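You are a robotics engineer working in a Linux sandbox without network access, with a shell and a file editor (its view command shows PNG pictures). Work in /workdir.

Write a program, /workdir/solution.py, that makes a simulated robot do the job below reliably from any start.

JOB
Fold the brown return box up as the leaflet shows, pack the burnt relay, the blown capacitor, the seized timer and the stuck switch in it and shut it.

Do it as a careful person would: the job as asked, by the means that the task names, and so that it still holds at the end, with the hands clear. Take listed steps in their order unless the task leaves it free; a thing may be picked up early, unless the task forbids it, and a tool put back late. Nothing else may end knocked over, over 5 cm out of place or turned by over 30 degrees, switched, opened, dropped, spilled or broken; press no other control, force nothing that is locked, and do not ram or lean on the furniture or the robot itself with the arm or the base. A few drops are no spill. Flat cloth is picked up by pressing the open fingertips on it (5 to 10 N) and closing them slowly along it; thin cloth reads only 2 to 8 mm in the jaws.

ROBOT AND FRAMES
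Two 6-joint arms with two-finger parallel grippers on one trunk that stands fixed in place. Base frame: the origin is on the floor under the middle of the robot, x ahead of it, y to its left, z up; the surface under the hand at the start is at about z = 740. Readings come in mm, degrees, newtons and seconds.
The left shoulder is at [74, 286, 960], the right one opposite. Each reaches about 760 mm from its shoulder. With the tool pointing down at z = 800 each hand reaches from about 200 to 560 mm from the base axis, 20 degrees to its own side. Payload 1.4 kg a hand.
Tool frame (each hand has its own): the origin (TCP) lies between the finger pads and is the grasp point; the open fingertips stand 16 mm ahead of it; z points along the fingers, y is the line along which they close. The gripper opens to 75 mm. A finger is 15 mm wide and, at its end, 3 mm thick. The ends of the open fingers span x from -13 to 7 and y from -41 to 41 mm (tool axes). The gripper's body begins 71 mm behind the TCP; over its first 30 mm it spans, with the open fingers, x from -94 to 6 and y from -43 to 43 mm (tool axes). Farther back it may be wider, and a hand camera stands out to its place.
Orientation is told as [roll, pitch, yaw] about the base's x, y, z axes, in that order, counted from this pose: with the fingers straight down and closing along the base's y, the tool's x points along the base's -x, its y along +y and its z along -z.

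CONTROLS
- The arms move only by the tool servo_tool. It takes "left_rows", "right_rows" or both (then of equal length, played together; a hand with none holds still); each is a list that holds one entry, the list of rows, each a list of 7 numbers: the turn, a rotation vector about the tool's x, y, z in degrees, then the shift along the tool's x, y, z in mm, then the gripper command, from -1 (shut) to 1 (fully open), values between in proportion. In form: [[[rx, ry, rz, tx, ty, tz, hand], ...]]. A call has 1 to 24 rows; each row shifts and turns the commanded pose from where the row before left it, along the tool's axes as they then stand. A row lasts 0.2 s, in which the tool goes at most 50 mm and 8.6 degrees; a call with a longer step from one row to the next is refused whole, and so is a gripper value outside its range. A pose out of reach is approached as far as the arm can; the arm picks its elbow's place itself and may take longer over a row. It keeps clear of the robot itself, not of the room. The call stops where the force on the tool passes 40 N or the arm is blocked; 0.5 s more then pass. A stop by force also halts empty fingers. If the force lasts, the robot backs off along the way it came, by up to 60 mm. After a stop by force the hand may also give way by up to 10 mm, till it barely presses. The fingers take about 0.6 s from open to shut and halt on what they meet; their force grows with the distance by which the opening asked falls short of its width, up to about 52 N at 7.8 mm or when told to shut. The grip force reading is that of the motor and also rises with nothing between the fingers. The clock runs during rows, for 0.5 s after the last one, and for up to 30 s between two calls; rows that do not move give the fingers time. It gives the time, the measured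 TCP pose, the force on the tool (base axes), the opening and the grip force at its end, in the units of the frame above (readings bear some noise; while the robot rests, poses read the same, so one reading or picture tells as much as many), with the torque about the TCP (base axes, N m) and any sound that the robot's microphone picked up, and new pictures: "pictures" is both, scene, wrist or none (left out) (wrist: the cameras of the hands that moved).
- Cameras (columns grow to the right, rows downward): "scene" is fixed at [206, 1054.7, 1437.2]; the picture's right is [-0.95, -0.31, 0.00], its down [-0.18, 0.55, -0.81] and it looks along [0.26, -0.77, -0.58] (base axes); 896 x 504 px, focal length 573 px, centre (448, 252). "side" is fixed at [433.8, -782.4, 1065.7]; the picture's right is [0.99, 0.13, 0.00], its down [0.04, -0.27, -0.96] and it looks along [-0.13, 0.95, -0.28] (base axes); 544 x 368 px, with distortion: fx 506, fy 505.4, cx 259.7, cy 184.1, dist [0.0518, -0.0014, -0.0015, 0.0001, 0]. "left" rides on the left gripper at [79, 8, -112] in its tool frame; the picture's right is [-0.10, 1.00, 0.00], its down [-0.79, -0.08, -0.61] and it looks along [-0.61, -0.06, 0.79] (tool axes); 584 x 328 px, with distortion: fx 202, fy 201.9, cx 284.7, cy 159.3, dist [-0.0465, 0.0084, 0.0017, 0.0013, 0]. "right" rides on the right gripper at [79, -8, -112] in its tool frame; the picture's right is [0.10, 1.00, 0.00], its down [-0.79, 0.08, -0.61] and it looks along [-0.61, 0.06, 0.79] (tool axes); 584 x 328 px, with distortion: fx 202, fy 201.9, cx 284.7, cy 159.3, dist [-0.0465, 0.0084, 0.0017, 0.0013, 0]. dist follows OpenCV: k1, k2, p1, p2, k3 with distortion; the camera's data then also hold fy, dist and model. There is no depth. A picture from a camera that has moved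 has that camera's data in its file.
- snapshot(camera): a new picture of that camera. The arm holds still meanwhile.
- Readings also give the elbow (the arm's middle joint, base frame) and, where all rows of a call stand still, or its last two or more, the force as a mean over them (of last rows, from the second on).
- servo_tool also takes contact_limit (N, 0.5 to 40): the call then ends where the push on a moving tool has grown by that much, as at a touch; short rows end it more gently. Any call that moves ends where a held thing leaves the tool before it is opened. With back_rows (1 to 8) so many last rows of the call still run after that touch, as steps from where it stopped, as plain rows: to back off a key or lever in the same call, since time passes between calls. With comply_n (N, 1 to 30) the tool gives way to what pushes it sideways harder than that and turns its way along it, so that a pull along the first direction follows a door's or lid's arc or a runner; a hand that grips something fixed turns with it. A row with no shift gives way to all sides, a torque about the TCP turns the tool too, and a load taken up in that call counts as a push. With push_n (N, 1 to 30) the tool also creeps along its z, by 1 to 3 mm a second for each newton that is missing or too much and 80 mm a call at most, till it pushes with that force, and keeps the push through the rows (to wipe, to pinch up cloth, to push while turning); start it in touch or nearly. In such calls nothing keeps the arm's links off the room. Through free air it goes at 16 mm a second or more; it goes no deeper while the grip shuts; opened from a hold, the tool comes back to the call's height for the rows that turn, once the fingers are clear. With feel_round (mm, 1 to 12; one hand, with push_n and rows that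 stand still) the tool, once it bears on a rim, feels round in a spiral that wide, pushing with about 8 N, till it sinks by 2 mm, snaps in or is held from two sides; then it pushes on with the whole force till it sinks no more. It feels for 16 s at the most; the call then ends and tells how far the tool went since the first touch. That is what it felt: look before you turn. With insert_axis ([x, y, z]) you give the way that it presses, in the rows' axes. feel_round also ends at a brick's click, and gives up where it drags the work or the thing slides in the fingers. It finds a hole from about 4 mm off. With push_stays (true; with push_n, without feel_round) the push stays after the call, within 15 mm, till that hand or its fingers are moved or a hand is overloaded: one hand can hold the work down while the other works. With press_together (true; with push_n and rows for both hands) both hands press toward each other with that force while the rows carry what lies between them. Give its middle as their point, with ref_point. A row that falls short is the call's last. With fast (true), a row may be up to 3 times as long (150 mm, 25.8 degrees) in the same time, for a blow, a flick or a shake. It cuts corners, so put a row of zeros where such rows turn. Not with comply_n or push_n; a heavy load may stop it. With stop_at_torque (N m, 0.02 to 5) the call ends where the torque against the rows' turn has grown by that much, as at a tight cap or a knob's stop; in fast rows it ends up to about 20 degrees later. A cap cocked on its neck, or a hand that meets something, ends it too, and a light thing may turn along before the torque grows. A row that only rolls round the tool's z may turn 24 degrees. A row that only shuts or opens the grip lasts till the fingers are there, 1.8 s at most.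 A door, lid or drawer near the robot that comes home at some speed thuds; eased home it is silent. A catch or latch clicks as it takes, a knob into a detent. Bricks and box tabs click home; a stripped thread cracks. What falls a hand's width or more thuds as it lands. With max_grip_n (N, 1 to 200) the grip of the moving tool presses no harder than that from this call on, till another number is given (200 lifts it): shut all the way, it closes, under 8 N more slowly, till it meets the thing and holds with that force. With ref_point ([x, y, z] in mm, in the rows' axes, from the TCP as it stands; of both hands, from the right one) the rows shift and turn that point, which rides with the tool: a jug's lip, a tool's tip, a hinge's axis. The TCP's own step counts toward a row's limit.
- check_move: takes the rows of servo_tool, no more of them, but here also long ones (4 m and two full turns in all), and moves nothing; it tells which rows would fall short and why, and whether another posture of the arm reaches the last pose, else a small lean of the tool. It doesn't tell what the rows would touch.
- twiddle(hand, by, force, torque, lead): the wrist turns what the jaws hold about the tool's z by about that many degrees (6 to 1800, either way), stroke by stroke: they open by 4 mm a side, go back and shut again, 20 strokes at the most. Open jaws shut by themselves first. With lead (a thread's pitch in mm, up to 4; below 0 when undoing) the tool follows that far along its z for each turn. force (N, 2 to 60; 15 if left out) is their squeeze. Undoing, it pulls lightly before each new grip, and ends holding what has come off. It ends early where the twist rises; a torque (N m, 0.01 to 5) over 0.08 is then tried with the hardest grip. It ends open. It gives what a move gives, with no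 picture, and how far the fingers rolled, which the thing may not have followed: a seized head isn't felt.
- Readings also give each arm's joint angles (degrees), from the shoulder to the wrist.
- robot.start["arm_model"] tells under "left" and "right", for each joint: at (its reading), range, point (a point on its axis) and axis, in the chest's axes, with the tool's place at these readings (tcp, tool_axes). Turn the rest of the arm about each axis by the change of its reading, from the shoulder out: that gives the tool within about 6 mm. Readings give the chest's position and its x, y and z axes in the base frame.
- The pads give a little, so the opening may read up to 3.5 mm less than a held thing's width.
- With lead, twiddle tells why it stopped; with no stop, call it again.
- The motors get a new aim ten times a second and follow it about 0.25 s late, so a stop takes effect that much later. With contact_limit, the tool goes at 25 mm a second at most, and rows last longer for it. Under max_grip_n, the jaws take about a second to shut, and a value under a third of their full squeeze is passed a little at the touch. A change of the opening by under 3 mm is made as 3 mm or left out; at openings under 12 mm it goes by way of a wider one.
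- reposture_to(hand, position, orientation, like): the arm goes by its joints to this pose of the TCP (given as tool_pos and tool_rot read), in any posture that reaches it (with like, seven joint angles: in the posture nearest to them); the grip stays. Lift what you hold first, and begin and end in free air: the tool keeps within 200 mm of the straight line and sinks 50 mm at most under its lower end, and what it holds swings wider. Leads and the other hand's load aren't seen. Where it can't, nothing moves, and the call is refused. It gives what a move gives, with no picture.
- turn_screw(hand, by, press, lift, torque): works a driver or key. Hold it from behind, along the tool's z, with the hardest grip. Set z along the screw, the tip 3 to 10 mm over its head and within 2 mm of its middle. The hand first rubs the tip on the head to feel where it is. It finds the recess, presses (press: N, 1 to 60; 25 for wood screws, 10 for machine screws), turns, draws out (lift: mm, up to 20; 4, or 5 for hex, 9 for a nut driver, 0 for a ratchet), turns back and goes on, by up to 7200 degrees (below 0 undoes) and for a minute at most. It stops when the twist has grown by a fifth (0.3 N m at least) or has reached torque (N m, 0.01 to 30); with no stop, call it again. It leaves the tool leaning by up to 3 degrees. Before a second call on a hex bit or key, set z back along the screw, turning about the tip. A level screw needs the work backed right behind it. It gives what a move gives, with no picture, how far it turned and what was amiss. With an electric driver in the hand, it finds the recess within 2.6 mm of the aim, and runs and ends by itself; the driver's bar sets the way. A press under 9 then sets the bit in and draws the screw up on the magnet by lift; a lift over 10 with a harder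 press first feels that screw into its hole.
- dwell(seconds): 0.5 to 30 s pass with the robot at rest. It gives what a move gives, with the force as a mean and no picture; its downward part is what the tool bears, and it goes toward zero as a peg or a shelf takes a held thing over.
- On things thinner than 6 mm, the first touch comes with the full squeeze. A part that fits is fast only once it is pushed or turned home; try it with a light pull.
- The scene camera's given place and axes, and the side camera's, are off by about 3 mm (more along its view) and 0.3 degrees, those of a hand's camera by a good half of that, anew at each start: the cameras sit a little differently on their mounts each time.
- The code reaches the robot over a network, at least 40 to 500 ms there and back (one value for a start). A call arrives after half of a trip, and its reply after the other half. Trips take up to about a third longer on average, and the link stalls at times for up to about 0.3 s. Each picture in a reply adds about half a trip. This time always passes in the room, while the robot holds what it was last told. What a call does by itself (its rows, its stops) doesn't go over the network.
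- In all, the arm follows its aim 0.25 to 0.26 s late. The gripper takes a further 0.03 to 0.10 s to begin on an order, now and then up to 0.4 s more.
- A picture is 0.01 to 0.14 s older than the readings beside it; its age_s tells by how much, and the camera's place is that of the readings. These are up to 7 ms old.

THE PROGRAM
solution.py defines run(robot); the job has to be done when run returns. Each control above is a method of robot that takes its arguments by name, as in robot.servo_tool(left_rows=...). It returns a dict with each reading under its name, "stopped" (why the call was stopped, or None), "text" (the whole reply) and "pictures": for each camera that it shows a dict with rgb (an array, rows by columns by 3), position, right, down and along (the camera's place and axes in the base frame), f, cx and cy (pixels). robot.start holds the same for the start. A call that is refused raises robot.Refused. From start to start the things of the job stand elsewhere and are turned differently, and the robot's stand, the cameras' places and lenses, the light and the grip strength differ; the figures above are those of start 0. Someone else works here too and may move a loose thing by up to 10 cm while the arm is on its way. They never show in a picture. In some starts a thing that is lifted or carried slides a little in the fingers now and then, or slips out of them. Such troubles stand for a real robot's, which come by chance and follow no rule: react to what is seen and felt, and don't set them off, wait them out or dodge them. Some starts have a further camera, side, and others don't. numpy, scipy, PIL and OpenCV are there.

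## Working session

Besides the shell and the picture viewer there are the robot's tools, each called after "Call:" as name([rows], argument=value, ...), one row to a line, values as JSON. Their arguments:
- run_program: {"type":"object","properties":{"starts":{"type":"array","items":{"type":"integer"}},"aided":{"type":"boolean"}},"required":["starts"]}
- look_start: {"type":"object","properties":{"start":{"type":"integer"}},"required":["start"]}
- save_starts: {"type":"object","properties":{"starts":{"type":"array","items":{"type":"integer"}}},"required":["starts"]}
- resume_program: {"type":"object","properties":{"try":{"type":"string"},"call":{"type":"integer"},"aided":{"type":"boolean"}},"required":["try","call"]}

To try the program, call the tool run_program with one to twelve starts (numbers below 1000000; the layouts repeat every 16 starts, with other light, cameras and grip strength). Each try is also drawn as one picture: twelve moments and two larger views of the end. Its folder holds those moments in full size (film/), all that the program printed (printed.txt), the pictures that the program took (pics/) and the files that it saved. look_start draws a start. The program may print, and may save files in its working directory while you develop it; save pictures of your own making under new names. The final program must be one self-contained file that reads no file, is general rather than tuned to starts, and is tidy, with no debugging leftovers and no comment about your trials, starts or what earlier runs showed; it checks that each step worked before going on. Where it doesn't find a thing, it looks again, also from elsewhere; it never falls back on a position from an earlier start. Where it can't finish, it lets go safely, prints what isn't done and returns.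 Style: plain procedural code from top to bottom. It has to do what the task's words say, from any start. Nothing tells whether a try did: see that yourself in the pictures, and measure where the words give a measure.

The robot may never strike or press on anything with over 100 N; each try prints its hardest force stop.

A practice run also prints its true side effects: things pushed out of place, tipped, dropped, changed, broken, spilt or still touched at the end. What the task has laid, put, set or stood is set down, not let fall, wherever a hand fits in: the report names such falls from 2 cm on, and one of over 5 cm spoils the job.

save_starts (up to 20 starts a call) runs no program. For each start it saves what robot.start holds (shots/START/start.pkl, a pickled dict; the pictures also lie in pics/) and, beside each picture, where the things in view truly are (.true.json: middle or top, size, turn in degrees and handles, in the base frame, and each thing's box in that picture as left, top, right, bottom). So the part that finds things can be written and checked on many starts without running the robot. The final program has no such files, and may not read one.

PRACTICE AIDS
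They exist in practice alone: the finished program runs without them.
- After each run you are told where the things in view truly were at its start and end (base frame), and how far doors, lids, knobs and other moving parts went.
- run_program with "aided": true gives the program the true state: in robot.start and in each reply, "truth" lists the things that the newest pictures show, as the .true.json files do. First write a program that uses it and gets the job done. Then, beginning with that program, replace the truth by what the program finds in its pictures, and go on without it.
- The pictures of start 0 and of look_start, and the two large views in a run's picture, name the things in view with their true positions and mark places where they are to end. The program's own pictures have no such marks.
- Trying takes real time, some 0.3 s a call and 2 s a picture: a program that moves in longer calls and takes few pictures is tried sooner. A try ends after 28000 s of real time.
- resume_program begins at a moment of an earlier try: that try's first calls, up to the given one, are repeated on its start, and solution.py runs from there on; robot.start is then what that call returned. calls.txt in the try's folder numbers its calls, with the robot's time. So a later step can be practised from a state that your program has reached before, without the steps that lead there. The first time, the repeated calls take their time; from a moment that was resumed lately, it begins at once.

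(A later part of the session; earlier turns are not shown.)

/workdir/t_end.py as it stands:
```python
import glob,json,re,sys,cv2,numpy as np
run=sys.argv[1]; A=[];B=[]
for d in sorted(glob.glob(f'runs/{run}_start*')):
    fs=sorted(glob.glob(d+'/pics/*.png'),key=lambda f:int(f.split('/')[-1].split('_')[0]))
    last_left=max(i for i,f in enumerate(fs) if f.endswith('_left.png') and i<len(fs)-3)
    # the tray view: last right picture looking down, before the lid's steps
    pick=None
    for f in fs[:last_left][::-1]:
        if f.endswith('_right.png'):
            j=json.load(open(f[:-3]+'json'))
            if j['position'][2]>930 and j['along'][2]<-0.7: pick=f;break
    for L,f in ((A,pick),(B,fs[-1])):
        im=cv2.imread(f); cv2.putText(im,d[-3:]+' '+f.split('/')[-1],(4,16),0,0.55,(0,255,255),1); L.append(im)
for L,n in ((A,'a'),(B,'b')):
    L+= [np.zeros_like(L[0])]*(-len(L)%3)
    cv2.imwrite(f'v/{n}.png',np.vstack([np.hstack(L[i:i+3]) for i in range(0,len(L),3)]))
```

View /workdir/v/a.png

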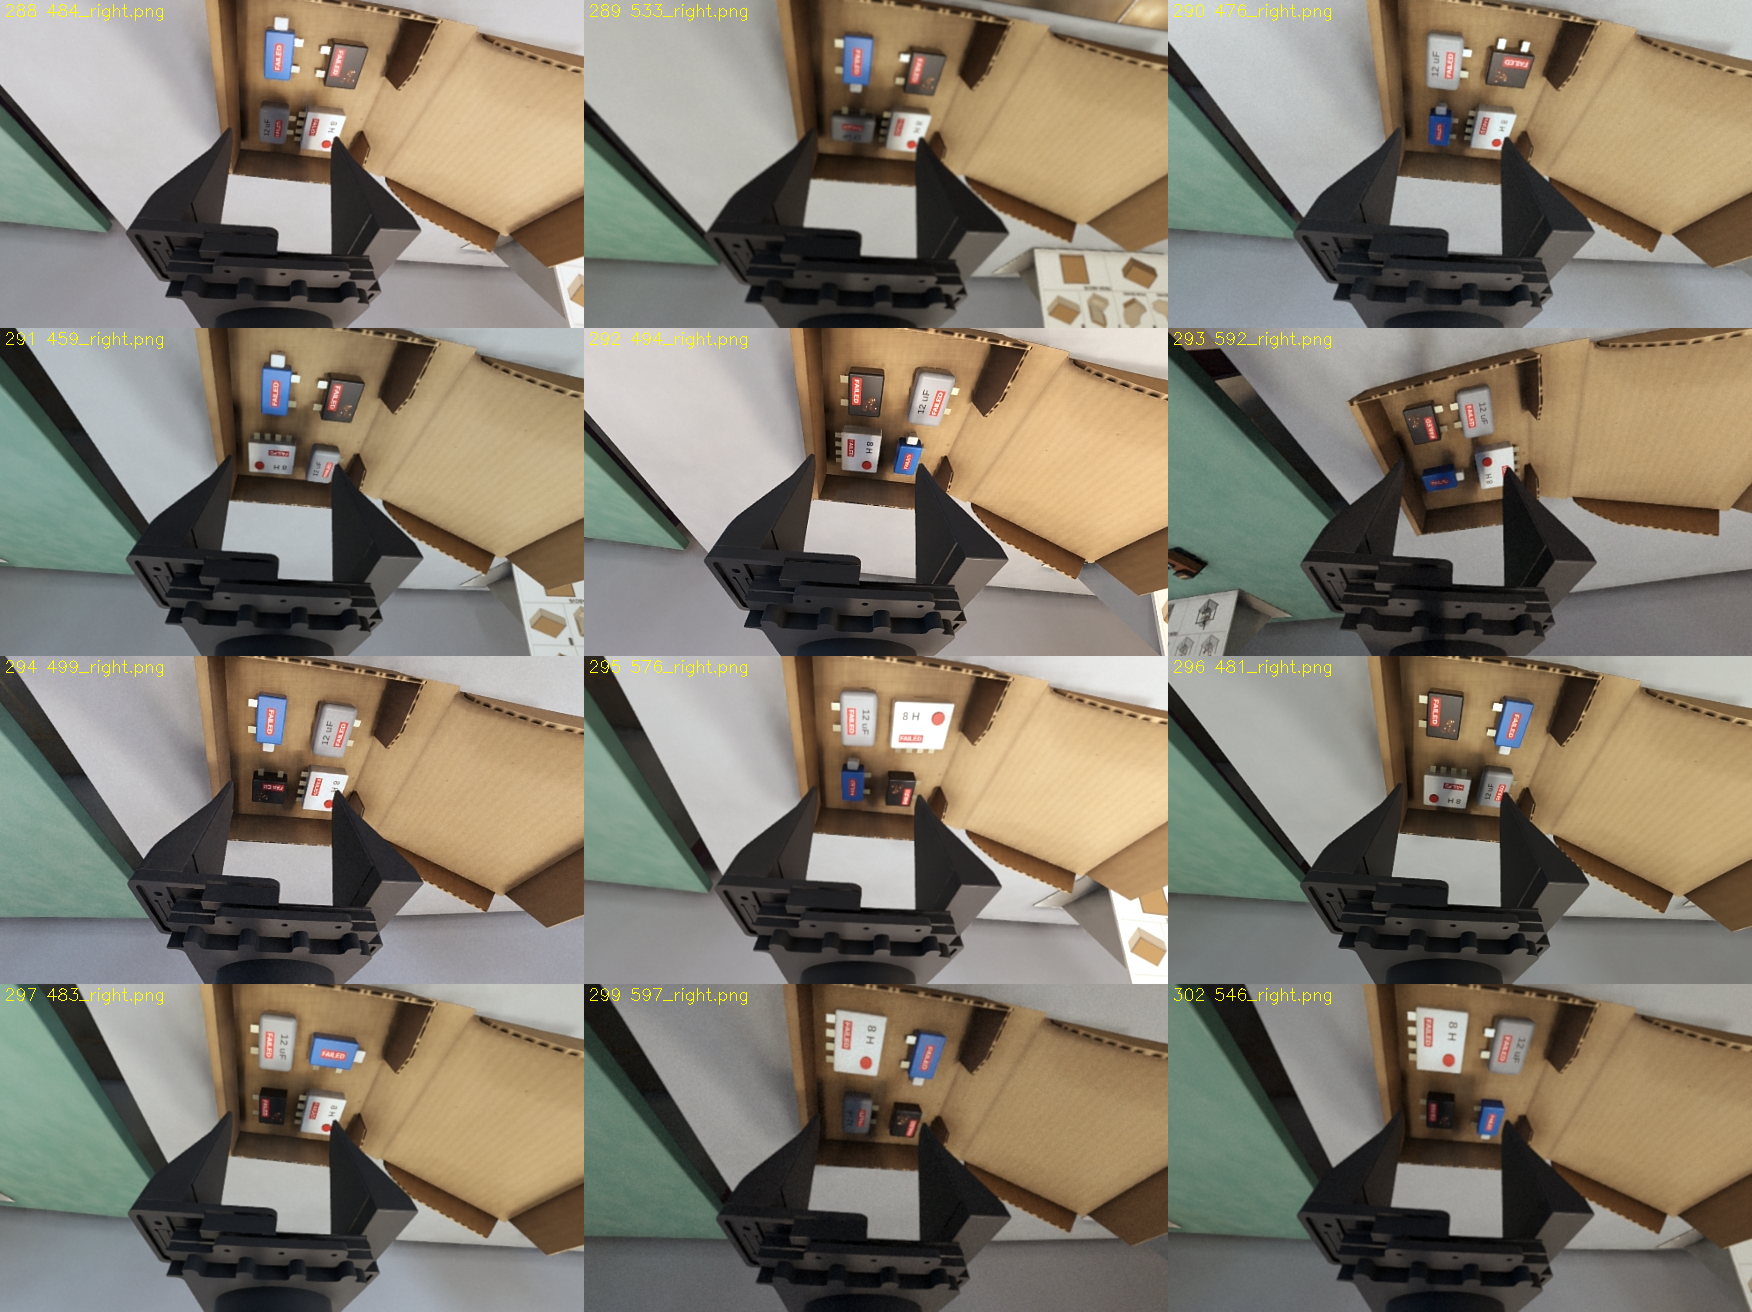

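View /workdir/v/b.png

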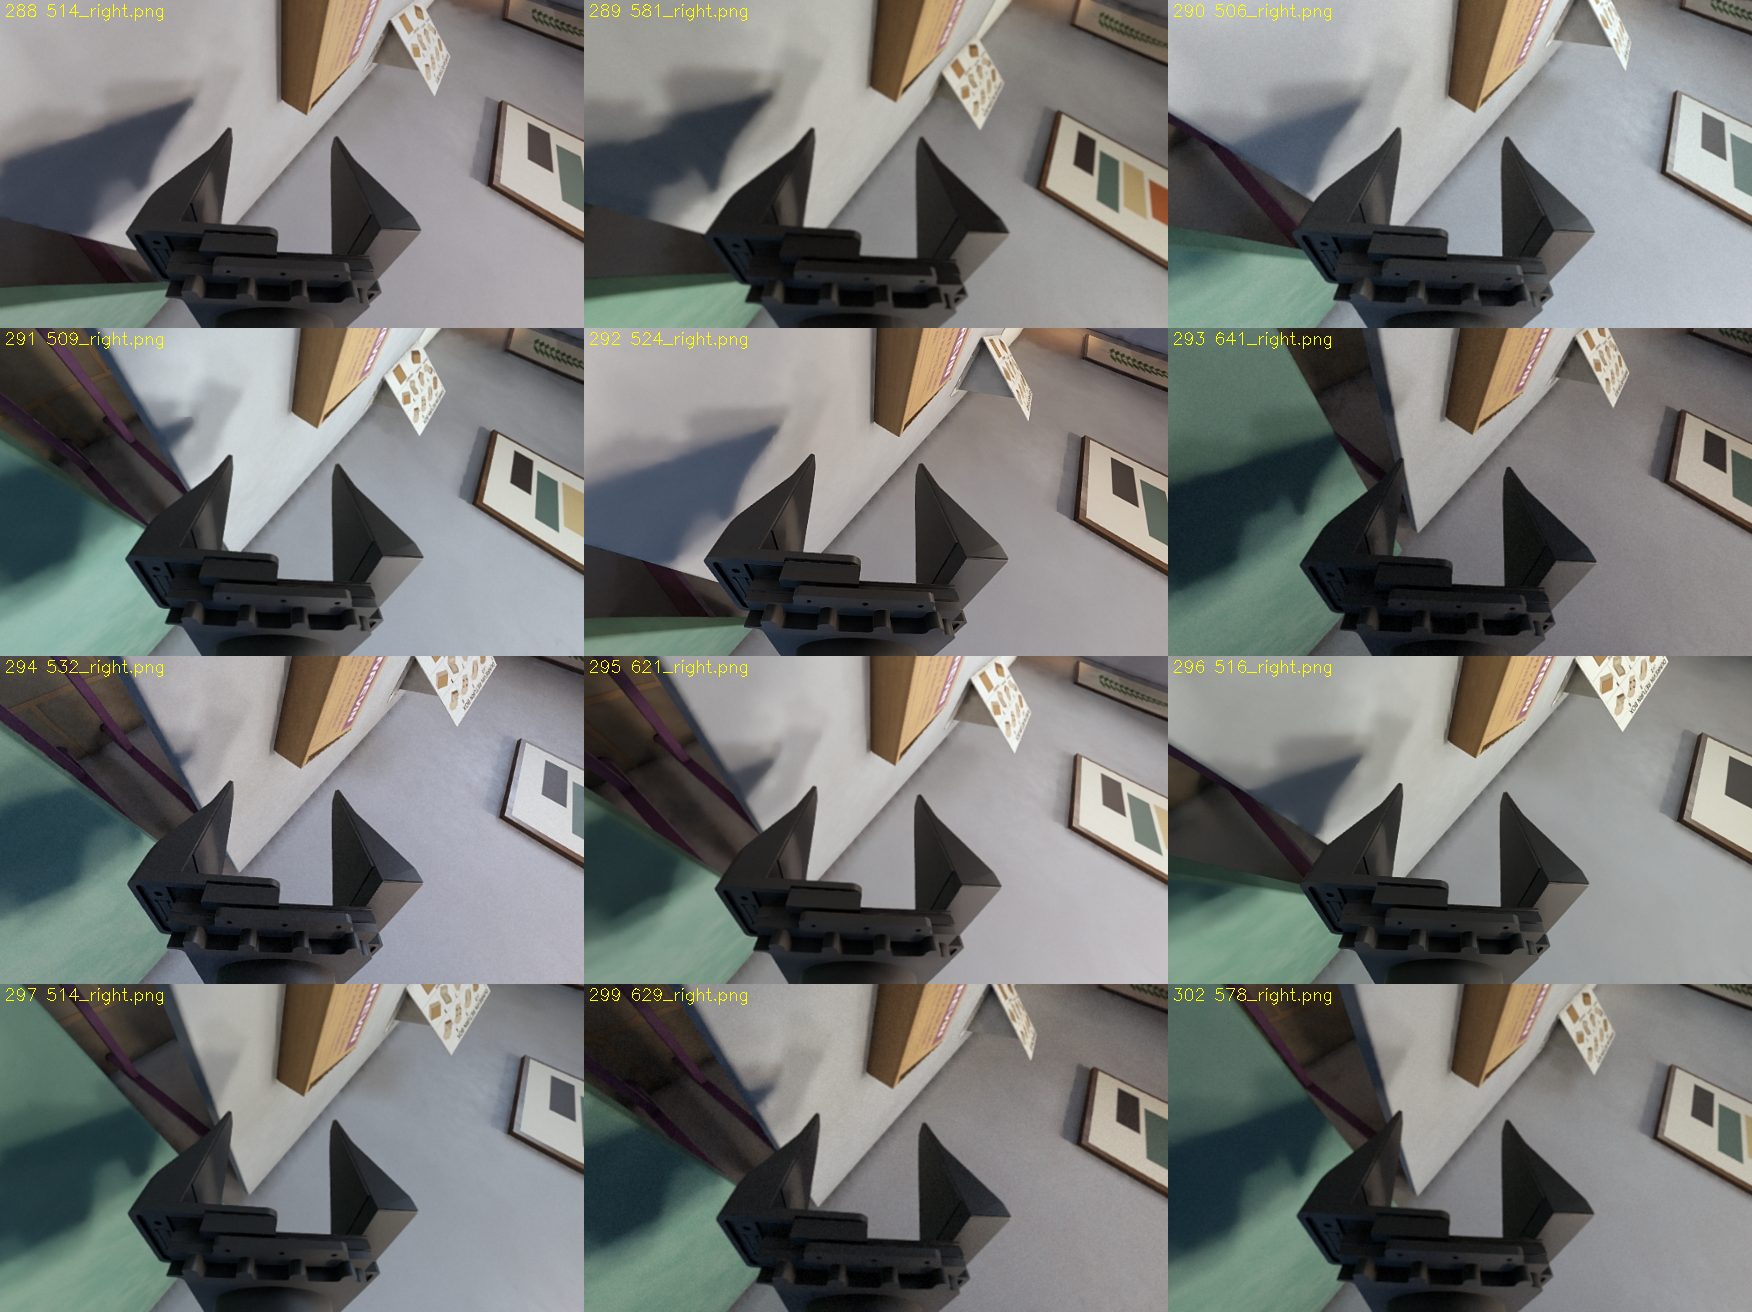

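Call:
run_program(starts=[298,300,301,303])

```text
start 298: the program ran to its end; ended at 1308 s after 551 calls; force stops 0; side effects: none; picture: runs/078_start298/film.png
truly, at the start (base frame, mm): brown return box middle [404.0, 145.0, 741.0], turned -76.0 degrees; burnt relay middle [551.0, -207.0, 750.0], turned -131.0 degrees; brown return box inside top [405.0, 145.0, 743.0], turned -76.0 degrees; blown capacitor middle [293.0, -161.0, 750.0], turned 160.0 degrees; seized timer middle [460.0, -104.0, 751.0], turned -51.0 degrees; stuck switch middle [608.0, -135.0, 750.0], turned 171.0 degrees; brown return box front wall middle [300.0, 119.0, 741.0], turned to -0.0 degrees (shut 90.0, open 0.0); brown return box wall top middle [273.0, 113.0, 741.0], turned to -0.0 degrees (shut 90.0, open 0.0); brown return box right front ear middle [327.0, 6.0, 741.0], turned to -0.0 degrees (shut 90.0, open 0.0); brown return box inner wall middle [247.0, 106.0, 741.0], turned to -0.0 degrees (shut 90.0, open 0.0); brown return box right side middle [431.0, 32.0, 741.0], turned to 0.0 degrees (shut 90.0, open 0.0); brown return box left front ear middle [272.0, 232.0, 741.0], turned to -0.0 degrees (shut 90.0, open 0.0); brown return box left side middle [376.0, 257.0, 741.0], turned to 0.0 degrees (shut 90.0, open 0.0); brown return box back wall middle [507.0, 170.0, 741.0], turned to -0.0 degrees (shut 90.0, open 0.0); brown return box right back ear middle [534.0, 57.0, 741.0], turned to 0.0 degrees (shut 90.0, open 0.0); brown return box left back ear middle [479.0, 282.0, 741.0], turned to 0.0 degrees (shut 90.0, open 0.0)
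truly, at the end (base frame, mm): brown return box middle [391.0, -172.0, 741.0], turned 15.0 degrees; burnt relay middle [353.0, -208.0, 753.0], turned -165.0 degrees; brown return box inside top [391.0, -170.0, 743.0], turned 15.0 degrees; blown capacitor middle [333.0, -161.0, 753.0], turned 108.0 degrees; seized timer middle [409.0, -135.0, 754.0], turned 15.0 degrees; stuck switch middle [424.0, -193.0, 753.0], turned -165.0 degrees; brown return box left front ear middle [352.0, -263.0, 765.0], turned to 89.6 degrees (shut 90.0, open 0.0); brown return box left side middle [303.0, -195.0, 766.0], turned to 91.5 degrees (shut 90.0, open 0.0); brown return box wall top middle [412.0, -247.0, 791.0], turned to 89.9 degrees (shut 90.0, open 0.0); brown return box left lid wing middle [287.0, -118.0, 853.0], turned to 93.2 degrees (shut 90.0, open 0.0); brown return box front wall middle [412.0, -251.0, 766.0], turned to 89.4 degrees (shut 90.0, open 0.0); brown return box inner wall middle [411.0, -244.0, 766.0], turned to 89.2 degrees (shut 90.0, open 0.0); brown return box lid flap middle [371.0, -99.0, 947.0], turned to 8.0 degrees (shut 90.0, open 0.0); brown return box left back ear middle [309.0, -112.0, 765.0], turned to 89.3 degrees (shut 90.0, open 0.0); brown return box right front ear middle [471.0, -231.0, 765.0], turned to 89.6 degrees (shut 90.0, open 0.0); brown return box lid middle [365.0, -77.0, 854.0], turned to 52.6 degrees (shut 90.0, open 0.0)
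truly, parts that move: brown return box front wall turns from 90 (shut) to 0 (open) degrees: -0 at the start, -2.5 to 90.6 on the way, 89.4 at the end; brown return box wall top turns from 90 (shut) to 0 (open) degrees: -0 at the start, -0.1 to 98.3 on the way, 89.9 at the end; brown return box right front ear turns from 90 (shut) to 0 (open) degrees: -0 at the start, -76 to 172 on the way, 89.6 at the end; brown return box inner wall turns from 90 (shut) to 0 (open) degrees: -0 at the start, -0 to 111 on the way, 89.2 at the end; brown return box right side turns from 90 (shut) to 0 (open) degrees: 0 at the start, 0 to 160.4 on the way, 91.3 at the end; brown return box left front ear turns from 90 (shut) to 0 (open) degrees: -0 at the start, -78.6 to 169.6 on the way, 89.6 at the end; brown return box left side turns from 90 (shut) to 0 (open) degrees: 0 at the start, 0 to 161.4 on the way, 91.5 at the end; brown return box back wall turns from 90 (shut) to 0 (open) degrees: -0 at the start, -0 to 90.6 on the way, 49.3 at the end
Trouble when trying to shut the lid: the lid does not stay shut.
Trouble when trying to shut the lid: the left hand was stopped on its way.
Trouble when trying to shut the lid: the left hand was stopped on its way.
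Trouble when trying to shut the lid: the left hand was stopped on its way.
Trouble when trying to shut the lid: the left hand was stopped on its way.
Trouble when trying to shut the lid: the left hand was stopped on its way.
Not done: shut the lid.

start 300: the program ran to its end; ended at 1168 s after 493 calls; force stops 0; side effects: none; picture: runs/078_start300/film.png
truly, at the start (base frame, mm): brown return box middle [482.0, 32.0, 741.0], turned -162.0 degrees; burnt relay middle [267.0, -26.0, 750.0], turned 99.0 degrees; brown return box inside top [483.0, 30.0, 743.0], turned -162.0 degrees; blown capacitor middle [252.0, -307.0, 750.0], turned 177.0 degrees; seized timer middle [395.0, -328.0, 751.0], turned 80.0 degrees; stuck switch middle [311.0, -240.0, 750.0], turned 14.0 degrees; brown return box right front ear middle [339.0, 99.0, 741.0], turned to -0.0 degrees (shut 90.0, open 0.0); brown return box right side middle [372.0, -3.0, 741.0], turned to 0.0 degrees (shut 90.0, open 0.0); brown return box right back ear middle [404.0, -104.0, 741.0], turned to 0.0 degrees (shut 90.0, open 0.0); brown return box front wall middle [450.0, 133.0, 741.0], turned to -0.0 degrees (shut 90.0, open 0.0); brown return box right lid wing middle [446.0, -201.0, 741.0], turned to 0.0 degrees (shut 90.0, open 0.0); brown return box wall top middle [442.0, 160.0, 741.0], turned to -0.0 degrees (shut 90.0, open 0.0); brown return box inner wall middle [433.0, 186.0, 741.0], turned to 0.0 degrees (shut 90.0, open 0.0); brown return box back wall middle [515.0, -69.0, 741.0], turned to -0.0 degrees (shut 90.0, open 0.0); brown return box lid middle [545.0, -165.0, 741.0], turned to 0.0 degrees (shut 90.0, open 0.0); brown return box lid flap middle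 [575.0, -257.0, 741.0], turned to 0.0 degrees (shut 90.0, open 0.0)
truly, at the end (base frame, mm): brown return box middle [392.0, -193.0, 741.0], turned -8.0 degrees; burnt relay middle [347.0, -156.0, 753.0], turned -8.0 degrees; brown return box inside top [392.0, -191.0, 743.0], turned -8.0 degrees; blown capacitor middle [428.0, -163.0, 753.0], turned 80.0 degrees; seized timer middle [424.0, -221.0, 754.0], turned -8.0 degrees; stuck switch middle [349.0, -219.0, 753.0], turned -9.0 degrees; brown return box left front ear middle [320.0, -263.0, 766.0], turned to 89.6 degrees (shut 90.0, open 0.0); brown return box wall top middle [381.0, -271.0, 791.0], turned to 90.3 degrees (shut 90.0, open 0.0); brown return box front wall middle [381.0, -274.0, 766.0], turned to 89.4 degrees (shut 90.0, open 0.0); brown return box inner wall middle [382.0, -267.0, 766.0], turned to 88.9 degrees (shut 90.0, open 0.0); brown return box lid flap middle [383.0, -262.0, 764.0], turned to 84.8 degrees (shut 90.0, open 0.0); brown return box left side middle [301.0, -181.0, 766.0], turned to 90.1 degrees (shut 90.0, open 0.0); brown return box left lid wing middle [308.0, -177.0, 768.0], turned to 94.9 degrees (shut 90.0, open 0.0); brown return box right front ear middle [442.0, -279.0, 765.0], turned to 89.6 degrees (shut 90.0, open 0.0); brown return box lid middle [393.0, -186.0, 787.0], turned to 94.9 degrees (shut 90.0, open 0.0); brown return box left back ear middle [339.0, -107.0, 766.0], turned to 89.4 degrees (shut 90.0, open 0.0)
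truly, parts that move: brown return box right front ear turns from 90 (shut) to 0 (open) degrees: -0 at the start, -78.9 to 172 on the way, 89.6 at the end; brown return box right side turns from 90 (shut) to 0 (open) degrees: 0 at the start, 0 to 161.4 on the way, 91.5 at the end; brown return box right back ear turns from 90 (shut) to 0 (open) degrees: 0 at the start, -78.9 to 172 on the way, 89.5 at the end; brown return box front wall turns from 90 (shut) to 0 (open) degrees: -0 at the start, -0 to 90.7 on the way, 89.4 at the end; brown return box right lid wing turns from 90 (shut) to 0 (open) degrees: 0 at the start, 0 to 172 on the way, 94.1 at the end; brown return box wall top turns from 90 (shut) to 0 (open) degrees: -0 at the start, -0.1 to 98.2 on the way, 90.3 at the end; brown return box inner wall turns from 90 (shut) to 0 (open) degrees: 0 at the start, 0 to 108.8 on the way, 88.9 at the end; brown return box back wall turns from 90 (shut) to 0 (open) degrees: -0 at the start, -0 to 90.6 on the way, 87.6 at the end
The box is folded, packed and shut.

start 301: the program ran to its end; ended at 950 s after 474 calls; force stops 0; side effects: none; picture: runs/078_start301/film.png
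truly, at the start (base frame, mm): brown return box middle [308.0, 142.0, 741.0], turned -97.0 degrees; burnt relay middle [357.0, -78.0, 750.0], turned -112.0 degrees; brown return box inside top [310.0, 142.0, 743.0], turned -97.0 degrees; blown capacitor middle [322.0, -308.0, 750.0], turned 19.0 degrees; seized timer middle [426.0, -158.0, 751.0], turned 77.0 degrees; stuck switch middle [455.0, -299.0, 750.0], turned 106.0 degrees; brown return box right side middle [293.0, 27.0, 741.0], turned to 0.0 degrees (shut 90.0, open 0.0); brown return box right front ear middle [187.0, 41.0, 741.0], turned to -0.0 degrees (shut 90.0, open 0.0); brown return box front wall middle [203.0, 156.0, 741.0], turned to -0.0 degrees (shut 90.0, open 0.0); brown return box wall top middle [175.0, 159.0, 741.0], turned to -0.0 degrees (shut 90.0, open 0.0); brown return box inner wall middle [148.0, 163.0, 741.0], turned to -0.0 degrees (shut 90.0, open 0.0); brown return box right back ear middle [398.0, 14.0, 741.0], turned to 0.0 degrees (shut 90.0, open 0.0); brown return box back wall middle [413.0, 129.0, 741.0], turned to -0.0 degrees (shut 90.0, open 0.0); brown return box left side middle [323.0, 258.0, 741.0], turned to 0.0 degrees (shut 90.0, open 0.0); brown return box left front ear middle [216.0, 271.0, 741.0], turned to -0.0 degrees (shut 90.0, open 0.0); brown return box right lid wing middle [503.0, 11.0, 741.0], turned to 0.0 degrees (shut 90.0, open 0.0)
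truly, at the end (base frame, mm): brown return box middle [386.0, -178.0, 741.0], turned -4.0 degrees; burnt relay middle [344.0, -141.0, 753.0], turned 175.0 degrees; brown return box inside top [386.0, -176.0, 743.0], turned -4.0 degrees; blown capacitor middle [421.0, -206.0, 753.0], turned -5.0 degrees; seized timer middle [424.0, -148.0, 754.0], turned -7.0 degrees; stuck switch middle [348.0, -205.0, 753.0], turned -6.0 degrees; brown return box left front ear middle [319.0, -252.0, 765.0], turned to 89.6 degrees (shut 90.0, open 0.0); brown return box wall top middle [381.0, -256.0, 791.0], turned to 86.5 degrees (shut 90.0, open 0.0); brown return box front wall middle [381.0, -259.0, 766.0], turned to 89.4 degrees (shut 90.0, open 0.0); brown return box inner wall middle [381.0, -252.0, 767.0], turned to 92.6 degrees (shut 90.0, open 0.0); brown return box lid flap middle [381.0, -248.0, 764.0], turned to 84.8 degrees (shut 90.0, open 0.0); brown return box left side middle [295.0, -172.0, 766.0], turned to 91.2 degrees (shut 90.0, open 0.0); brown return box left lid wing middle [300.0, -167.0, 768.0], turned to 92.4 degrees (shut 90.0, open 0.0); brown return box right front ear middle [443.0, -260.0, 766.0], turned to 89.6 degrees (shut 90.0, open 0.0); brown return box lid middle [386.0, -171.0, 787.0], turned to 94.9 degrees (shut 90.0, open 0.0); brown return box left back ear middle [328.0, -95.0, 765.0], turned to 89.5 degrees (shut 90.0, open 0.0)
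truly, parts that move: brown return box right side turns from 90 (shut) to 0 (open) degrees: 0 at the start, 0 to 161.5 on the way, 89.9 at the end; brown return box right front ear turns from 90 (shut) to 0 (open) degrees: -0 at the start, -78.9 to 172 on the way, 89.6 at the end; brown return box front wall turns from 90 (shut) to 0 (open) degrees: -0 at the start, -0.1 to 90.6 on the way, 89.4 at the end; brown return box wall top turns from 90 (shut) to 0 (open) degrees: -0 at the start, -0.1 to 98.1 on the way, 86.5 at the end; brown return box inner wall turns from 90 (shut) to 0 (open) degrees: -0 at the start, -0 to 110.3 on the way, 92.6 at the end; brown return box right back ear turns from 90 (shut) to 0 (open) degrees: 0 at the start, -78.9 to 172 on the way, 89.4 at the end; brown return box back wall turns from 90 (shut) to 0 (open) degrees: -0 at the start, -0 to 90.6 on the way, 87.6 at the end; brown return box left side turns from 90 (shut) to 0 (open) degrees: 0 at the start, 0 to 161 on the way, 91.2 at the end
The box is folded, packed and shut.

start 303: the program ran to its end; ended at 1173 s after 473 calls; force stops 0; side effects: none; picture: runs/078_start303/film.png
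truly, at the start (base frame, mm): brown return box middle [451.0, 244.0, 741.0], turned -77.0 degrees; burnt relay middle [502.0, -34.0, 750.0], turned 93.0 degrees; brown return box inside top [453.0, 244.0, 743.0], turned -77.0 degrees; blown capacitor middle [693.0, 48.0, 750.0], turned 150.0 degrees; seized timer middle [594.0, -156.0, 751.0], turned -165.0 degrees; stuck switch middle [411.0, -136.0, 750.0], turned -16.0 degrees; brown return box inner wall middle [294.0, 208.0, 741.0], turned to -0.0 degrees (shut 90.0, open 0.0); brown return box wall top middle [320.0, 214.0, 741.0], turned to -0.0 degrees (shut 90.0, open 0.0); brown return box front wall middle [348.0, 220.0, 741.0], turned to -0.0 degrees (shut 90.0, open 0.0); brown return box right front ear middle [372.0, 107.0, 741.0], turned to -0.0 degrees (shut 90.0, open 0.0); brown return box right side middle [477.0, 130.0, 741.0], turned to 0.0 degrees (shut 90.0, open 0.0); brown return box left front ear middle [321.0, 333.0, 741.0], turned to -0.0 degrees (shut 90.0, open 0.0); brown return box left side middle [426.0, 357.0, 741.0], turned to 0.0 degrees (shut 90.0, open 0.0); brown return box back wall middle [555.0, 267.0, 741.0], turned to -0.0 degrees (shut 90.0, open 0.0); brown return box right back ear middle [580.0, 154.0, 741.0], turned to 0.0 degrees (shut 90.0, open 0.0); brown return box left back ear middle [529.0, 380.0, 741.0], turned to 0.0 degrees (shut 90.0, open 0.0)
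truly, at the end (base frame, mm): brown return box middle [388.0, -185.0, 741.0], turned 1.0 degrees; burnt relay middle [416.0, -151.0, 753.0], turned 1.0 degrees; brown return box inside top [388.0, -184.0, 743.0], turned 1.0 degrees; blown capacitor middle [351.0, -210.0, 753.0], turned 2.0 degrees; seized timer middle [428.0, -211.0, 754.0], turned -92.0 degrees; stuck switch middle [350.0, -154.0, 753.0], turned 2.0 degrees; brown return box left front ear middle [328.0, -265.0, 766.0], turned to 89.6 degrees (shut 90.0, open 0.0); brown return box wall top middle [390.0, -264.0, 791.0], turned to 89.9 degrees (shut 90.0, open 0.0); brown return box front wall middle [390.0, -267.0, 766.0], turned to 89.4 degrees (shut 90.0, open 0.0); brown return box inner wall middle [390.0, -260.0, 766.0], turned to 89.3 degrees (shut 90.0, open 0.0); brown return box lid flap middle [390.0, -256.0, 764.0], turned to 84.8 degrees (shut 90.0, open 0.0); brown return box left side middle [297.0, -188.0, 766.0], turned to 90.7 degrees (shut 90.0, open 0.0); brown return box left lid wing middle [302.0, -183.0, 768.0], turned to 94.8 degrees (shut 90.0, open 0.0); brown return box lid middle [388.0, -178.0, 787.0], turned to 94.9 degrees (shut 90.0, open 0.0); brown return box right front ear middle [452.0, -262.0, 766.0], turned to 89.6 degrees (shut 90.0, open 0.0); brown return box left back ear middle [322.0, -109.0, 766.0], turned to 89.5 degrees (shut 90.0, open 0.0)
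truly, parts that move: brown return box inner wall turns from 90 (shut) to 0 (open) degrees: -0 at the start, -0 to 110.3 on the way, 89.3 at the end; brown return box wall top turns from 90 (shut) to 0 (open) degrees: -0 at the start, -0 to 98.6 on the way, 89.9 at the end; brown return box front wall turns from 90 (shut) to 0 (open) degrees: -0 at the start, -0.2 to 90.6 on the way, 89.4 at the end; brown return box right front ear turns from 90 (shut) to 0 (open) degrees: -0 at the start, -78.9 to 167.9 on the way, 89.6 at the end; brown return box right side turns from 90 (shut) to 0 (open) degrees: 0 at the start, 0 to 161.6 on the way, 90.6 at the end; brown return box left front ear turns from 90 (shut) to 0 (open) degrees: -0 at the start, -78.9 to 172 on the way, 89.6 at the end; brown return box left side turns from 90 (shut) to 0 (open) degrees: 0 at the start, 0 to 161.6 on the way, 90.7 at the end; brown return box back wall turns from 90 (shut) to 0 (open) degrees: -0 at the start, -0 to 90.6 on the way, 87.6 at the end
The box is folded, packed and shut.
```

```bash
cd /workdir; cmp solution.py sol_C.py && echo same; tail -n 75 runs/078_start298/calls.txt | tr '\n' ';'; ls runs/078_start298/pics | grep png | sort -n | tail -n 32 | tr '\n' ' '
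```

```text
same
477 1019.8 s servo_tool;478 1021.2 s servo_tool;479 1024.3 s servo_tool;480 1024.6 s snapshot;481 1034.8 s servo_tool;482 1037.7 s servo_tool;483 1038.0 s snapshot;484 1041.1 s servo_tool;485 1061.0 s servo_tool;486 1061.2 s snapshot;487 1073.5 s servo_tool;488 1075.6 s servo_tool;489 1077.0 s servo_tool;490 1078.5 s servo_tool;491 1079.8 s servo_tool;492 1080.8 s servo_tool;493 1082.4 s servo_tool;494 1086.5 s servo_tool;495 1090.4 s servo_tool;496 1093.3 s servo_tool;497 1093.5 s snapshot;498 1096.1 s servo_tool;499 1112.8 s servo_tool;500 1113.1 s snapshot;501 1126.9 s servo_tool;502 1127.9 s servo_tool;503 1129.3 s servo_tool;504 1130.9 s servo_tool;505 1132.4 s servo_tool;506 1133.4 s servo_tool;507 1135.0 s servo_tool;508 1139.0 s servo_tool;509 1143.1 s servo_tool;510 1146.0 s servo_tool;511 1146.2 s snapshot;512 1149.0 s servo_tool;513 1164.1 s servo_tool;514 1164.3 s snapshot;515 1178.5 s servo_tool;516 1179.5 s servo_tool;517 1180.9 s servo_tool;518 1182.3 s servo_tool;519 1183.6 s servo_tool;520 1184.6 s servo_tool;521 1186.4 s servo_tool;522 1190.3 s servo_tool;523 1194.5 s servo_tool;524 1196.9 s servo_tool;525 1197.2 s snapshot;526 1199.8 s servo_tool;527 1217.0 s servo_tool;528 1217.2 s snapshot;529 1230.8 s servo_tool;530 1232.0 s servo_tool;531 1233.3 s servo_tool;532 1234.7 s servo_tool;533 1236.1 s servo_tool;534 1237.1 s servo_tool;535 1238.9 s servo_tool;536 1242.8 s servo_tool;537 1246.8 s servo_tool;538 1249.2 s servo_tool;539 1249.5 s snapshot;540 1252.1 s servo_tool;541 1278.2 s servo_tool;542 1278.5 s snapshot;543 1290.7 s servo_tool;544 1291.7 s servo_tool;545 1293.1 s servo_tool;546 1294.4 s servo_tool;547 1295.8 s servo_tool;548 1296.8 s servo_tool;549 1298.7 s servo_tool;550 1303.2 s servo_tool;551 1307.4 s servo_tool;441_right.png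 446_right.png 448_right.png 455_right.png 460_right.png 462_right.png 467_right.png 472_right.png 474_right.png 480_right.png 485_right.png 487_right.png 493_right.png 498_right.png 500_right.png 501_left.png 508_right.png 510_right.png 513_right.png 517_right.png 521_right.png 535_right.png 538_right.png 541_right.png 553_right.png 556_right.png 568_right.png 571_right.png 583_right.png 586_right.png 597_right.png 601_right.png 
```

View /workdir/runs/078_start298/film.png

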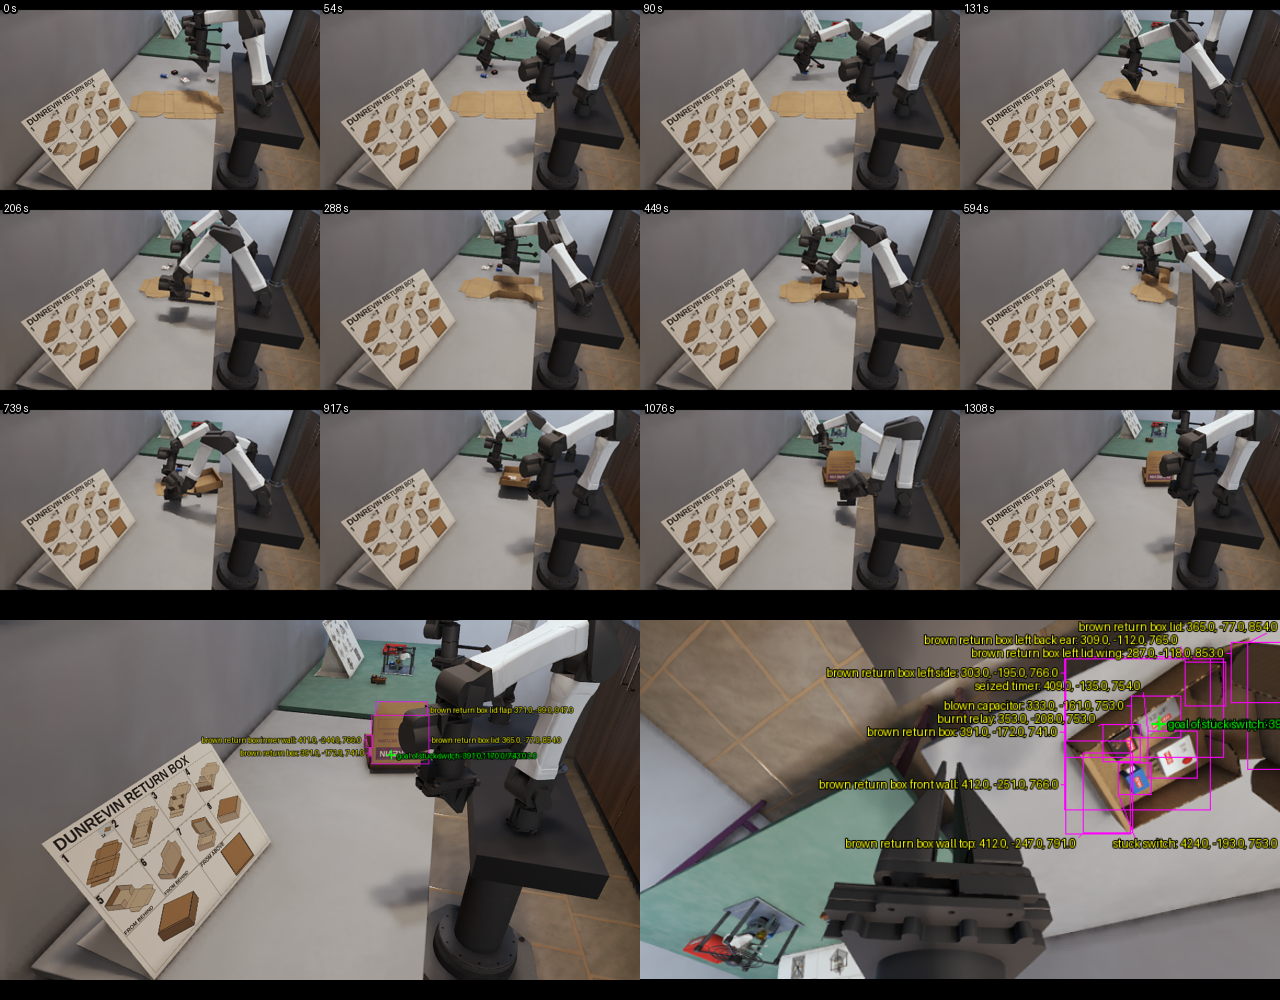

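```bash
cd /workdir; python3 t_end.py 078; python3 -c "
import cv2,numpy as np
cv2.imwrite('v/c.png',np.vstack([cv2.imread('v/a.png'),cv2.imread('v/b.png')]))"; cmp solution.py runs/078_start303/solution.py && cmp solution.py runs/077_start288/solution.py && echo "solution.py is the tested file"
```

```text
solution.py is the tested file
```

View /workdir/v/c.png

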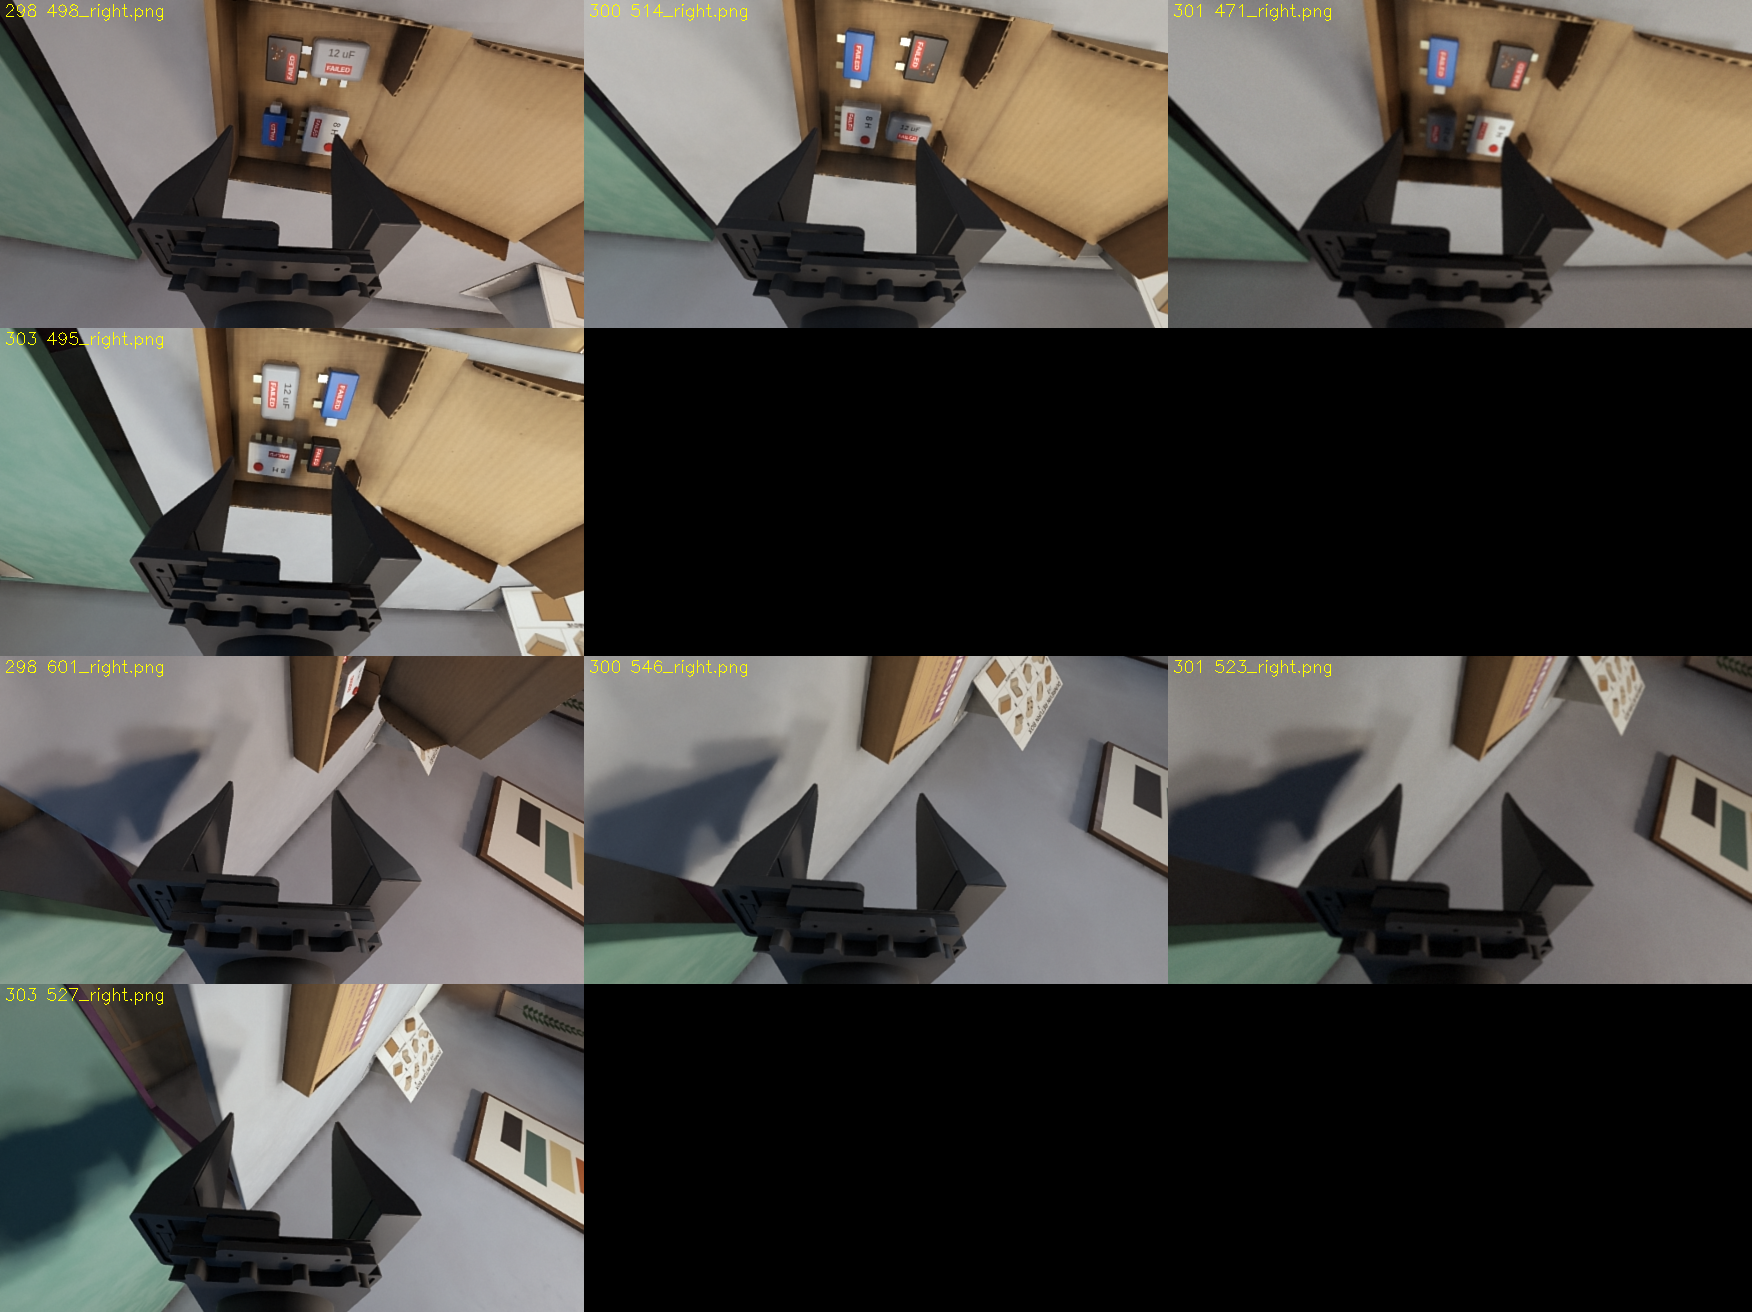

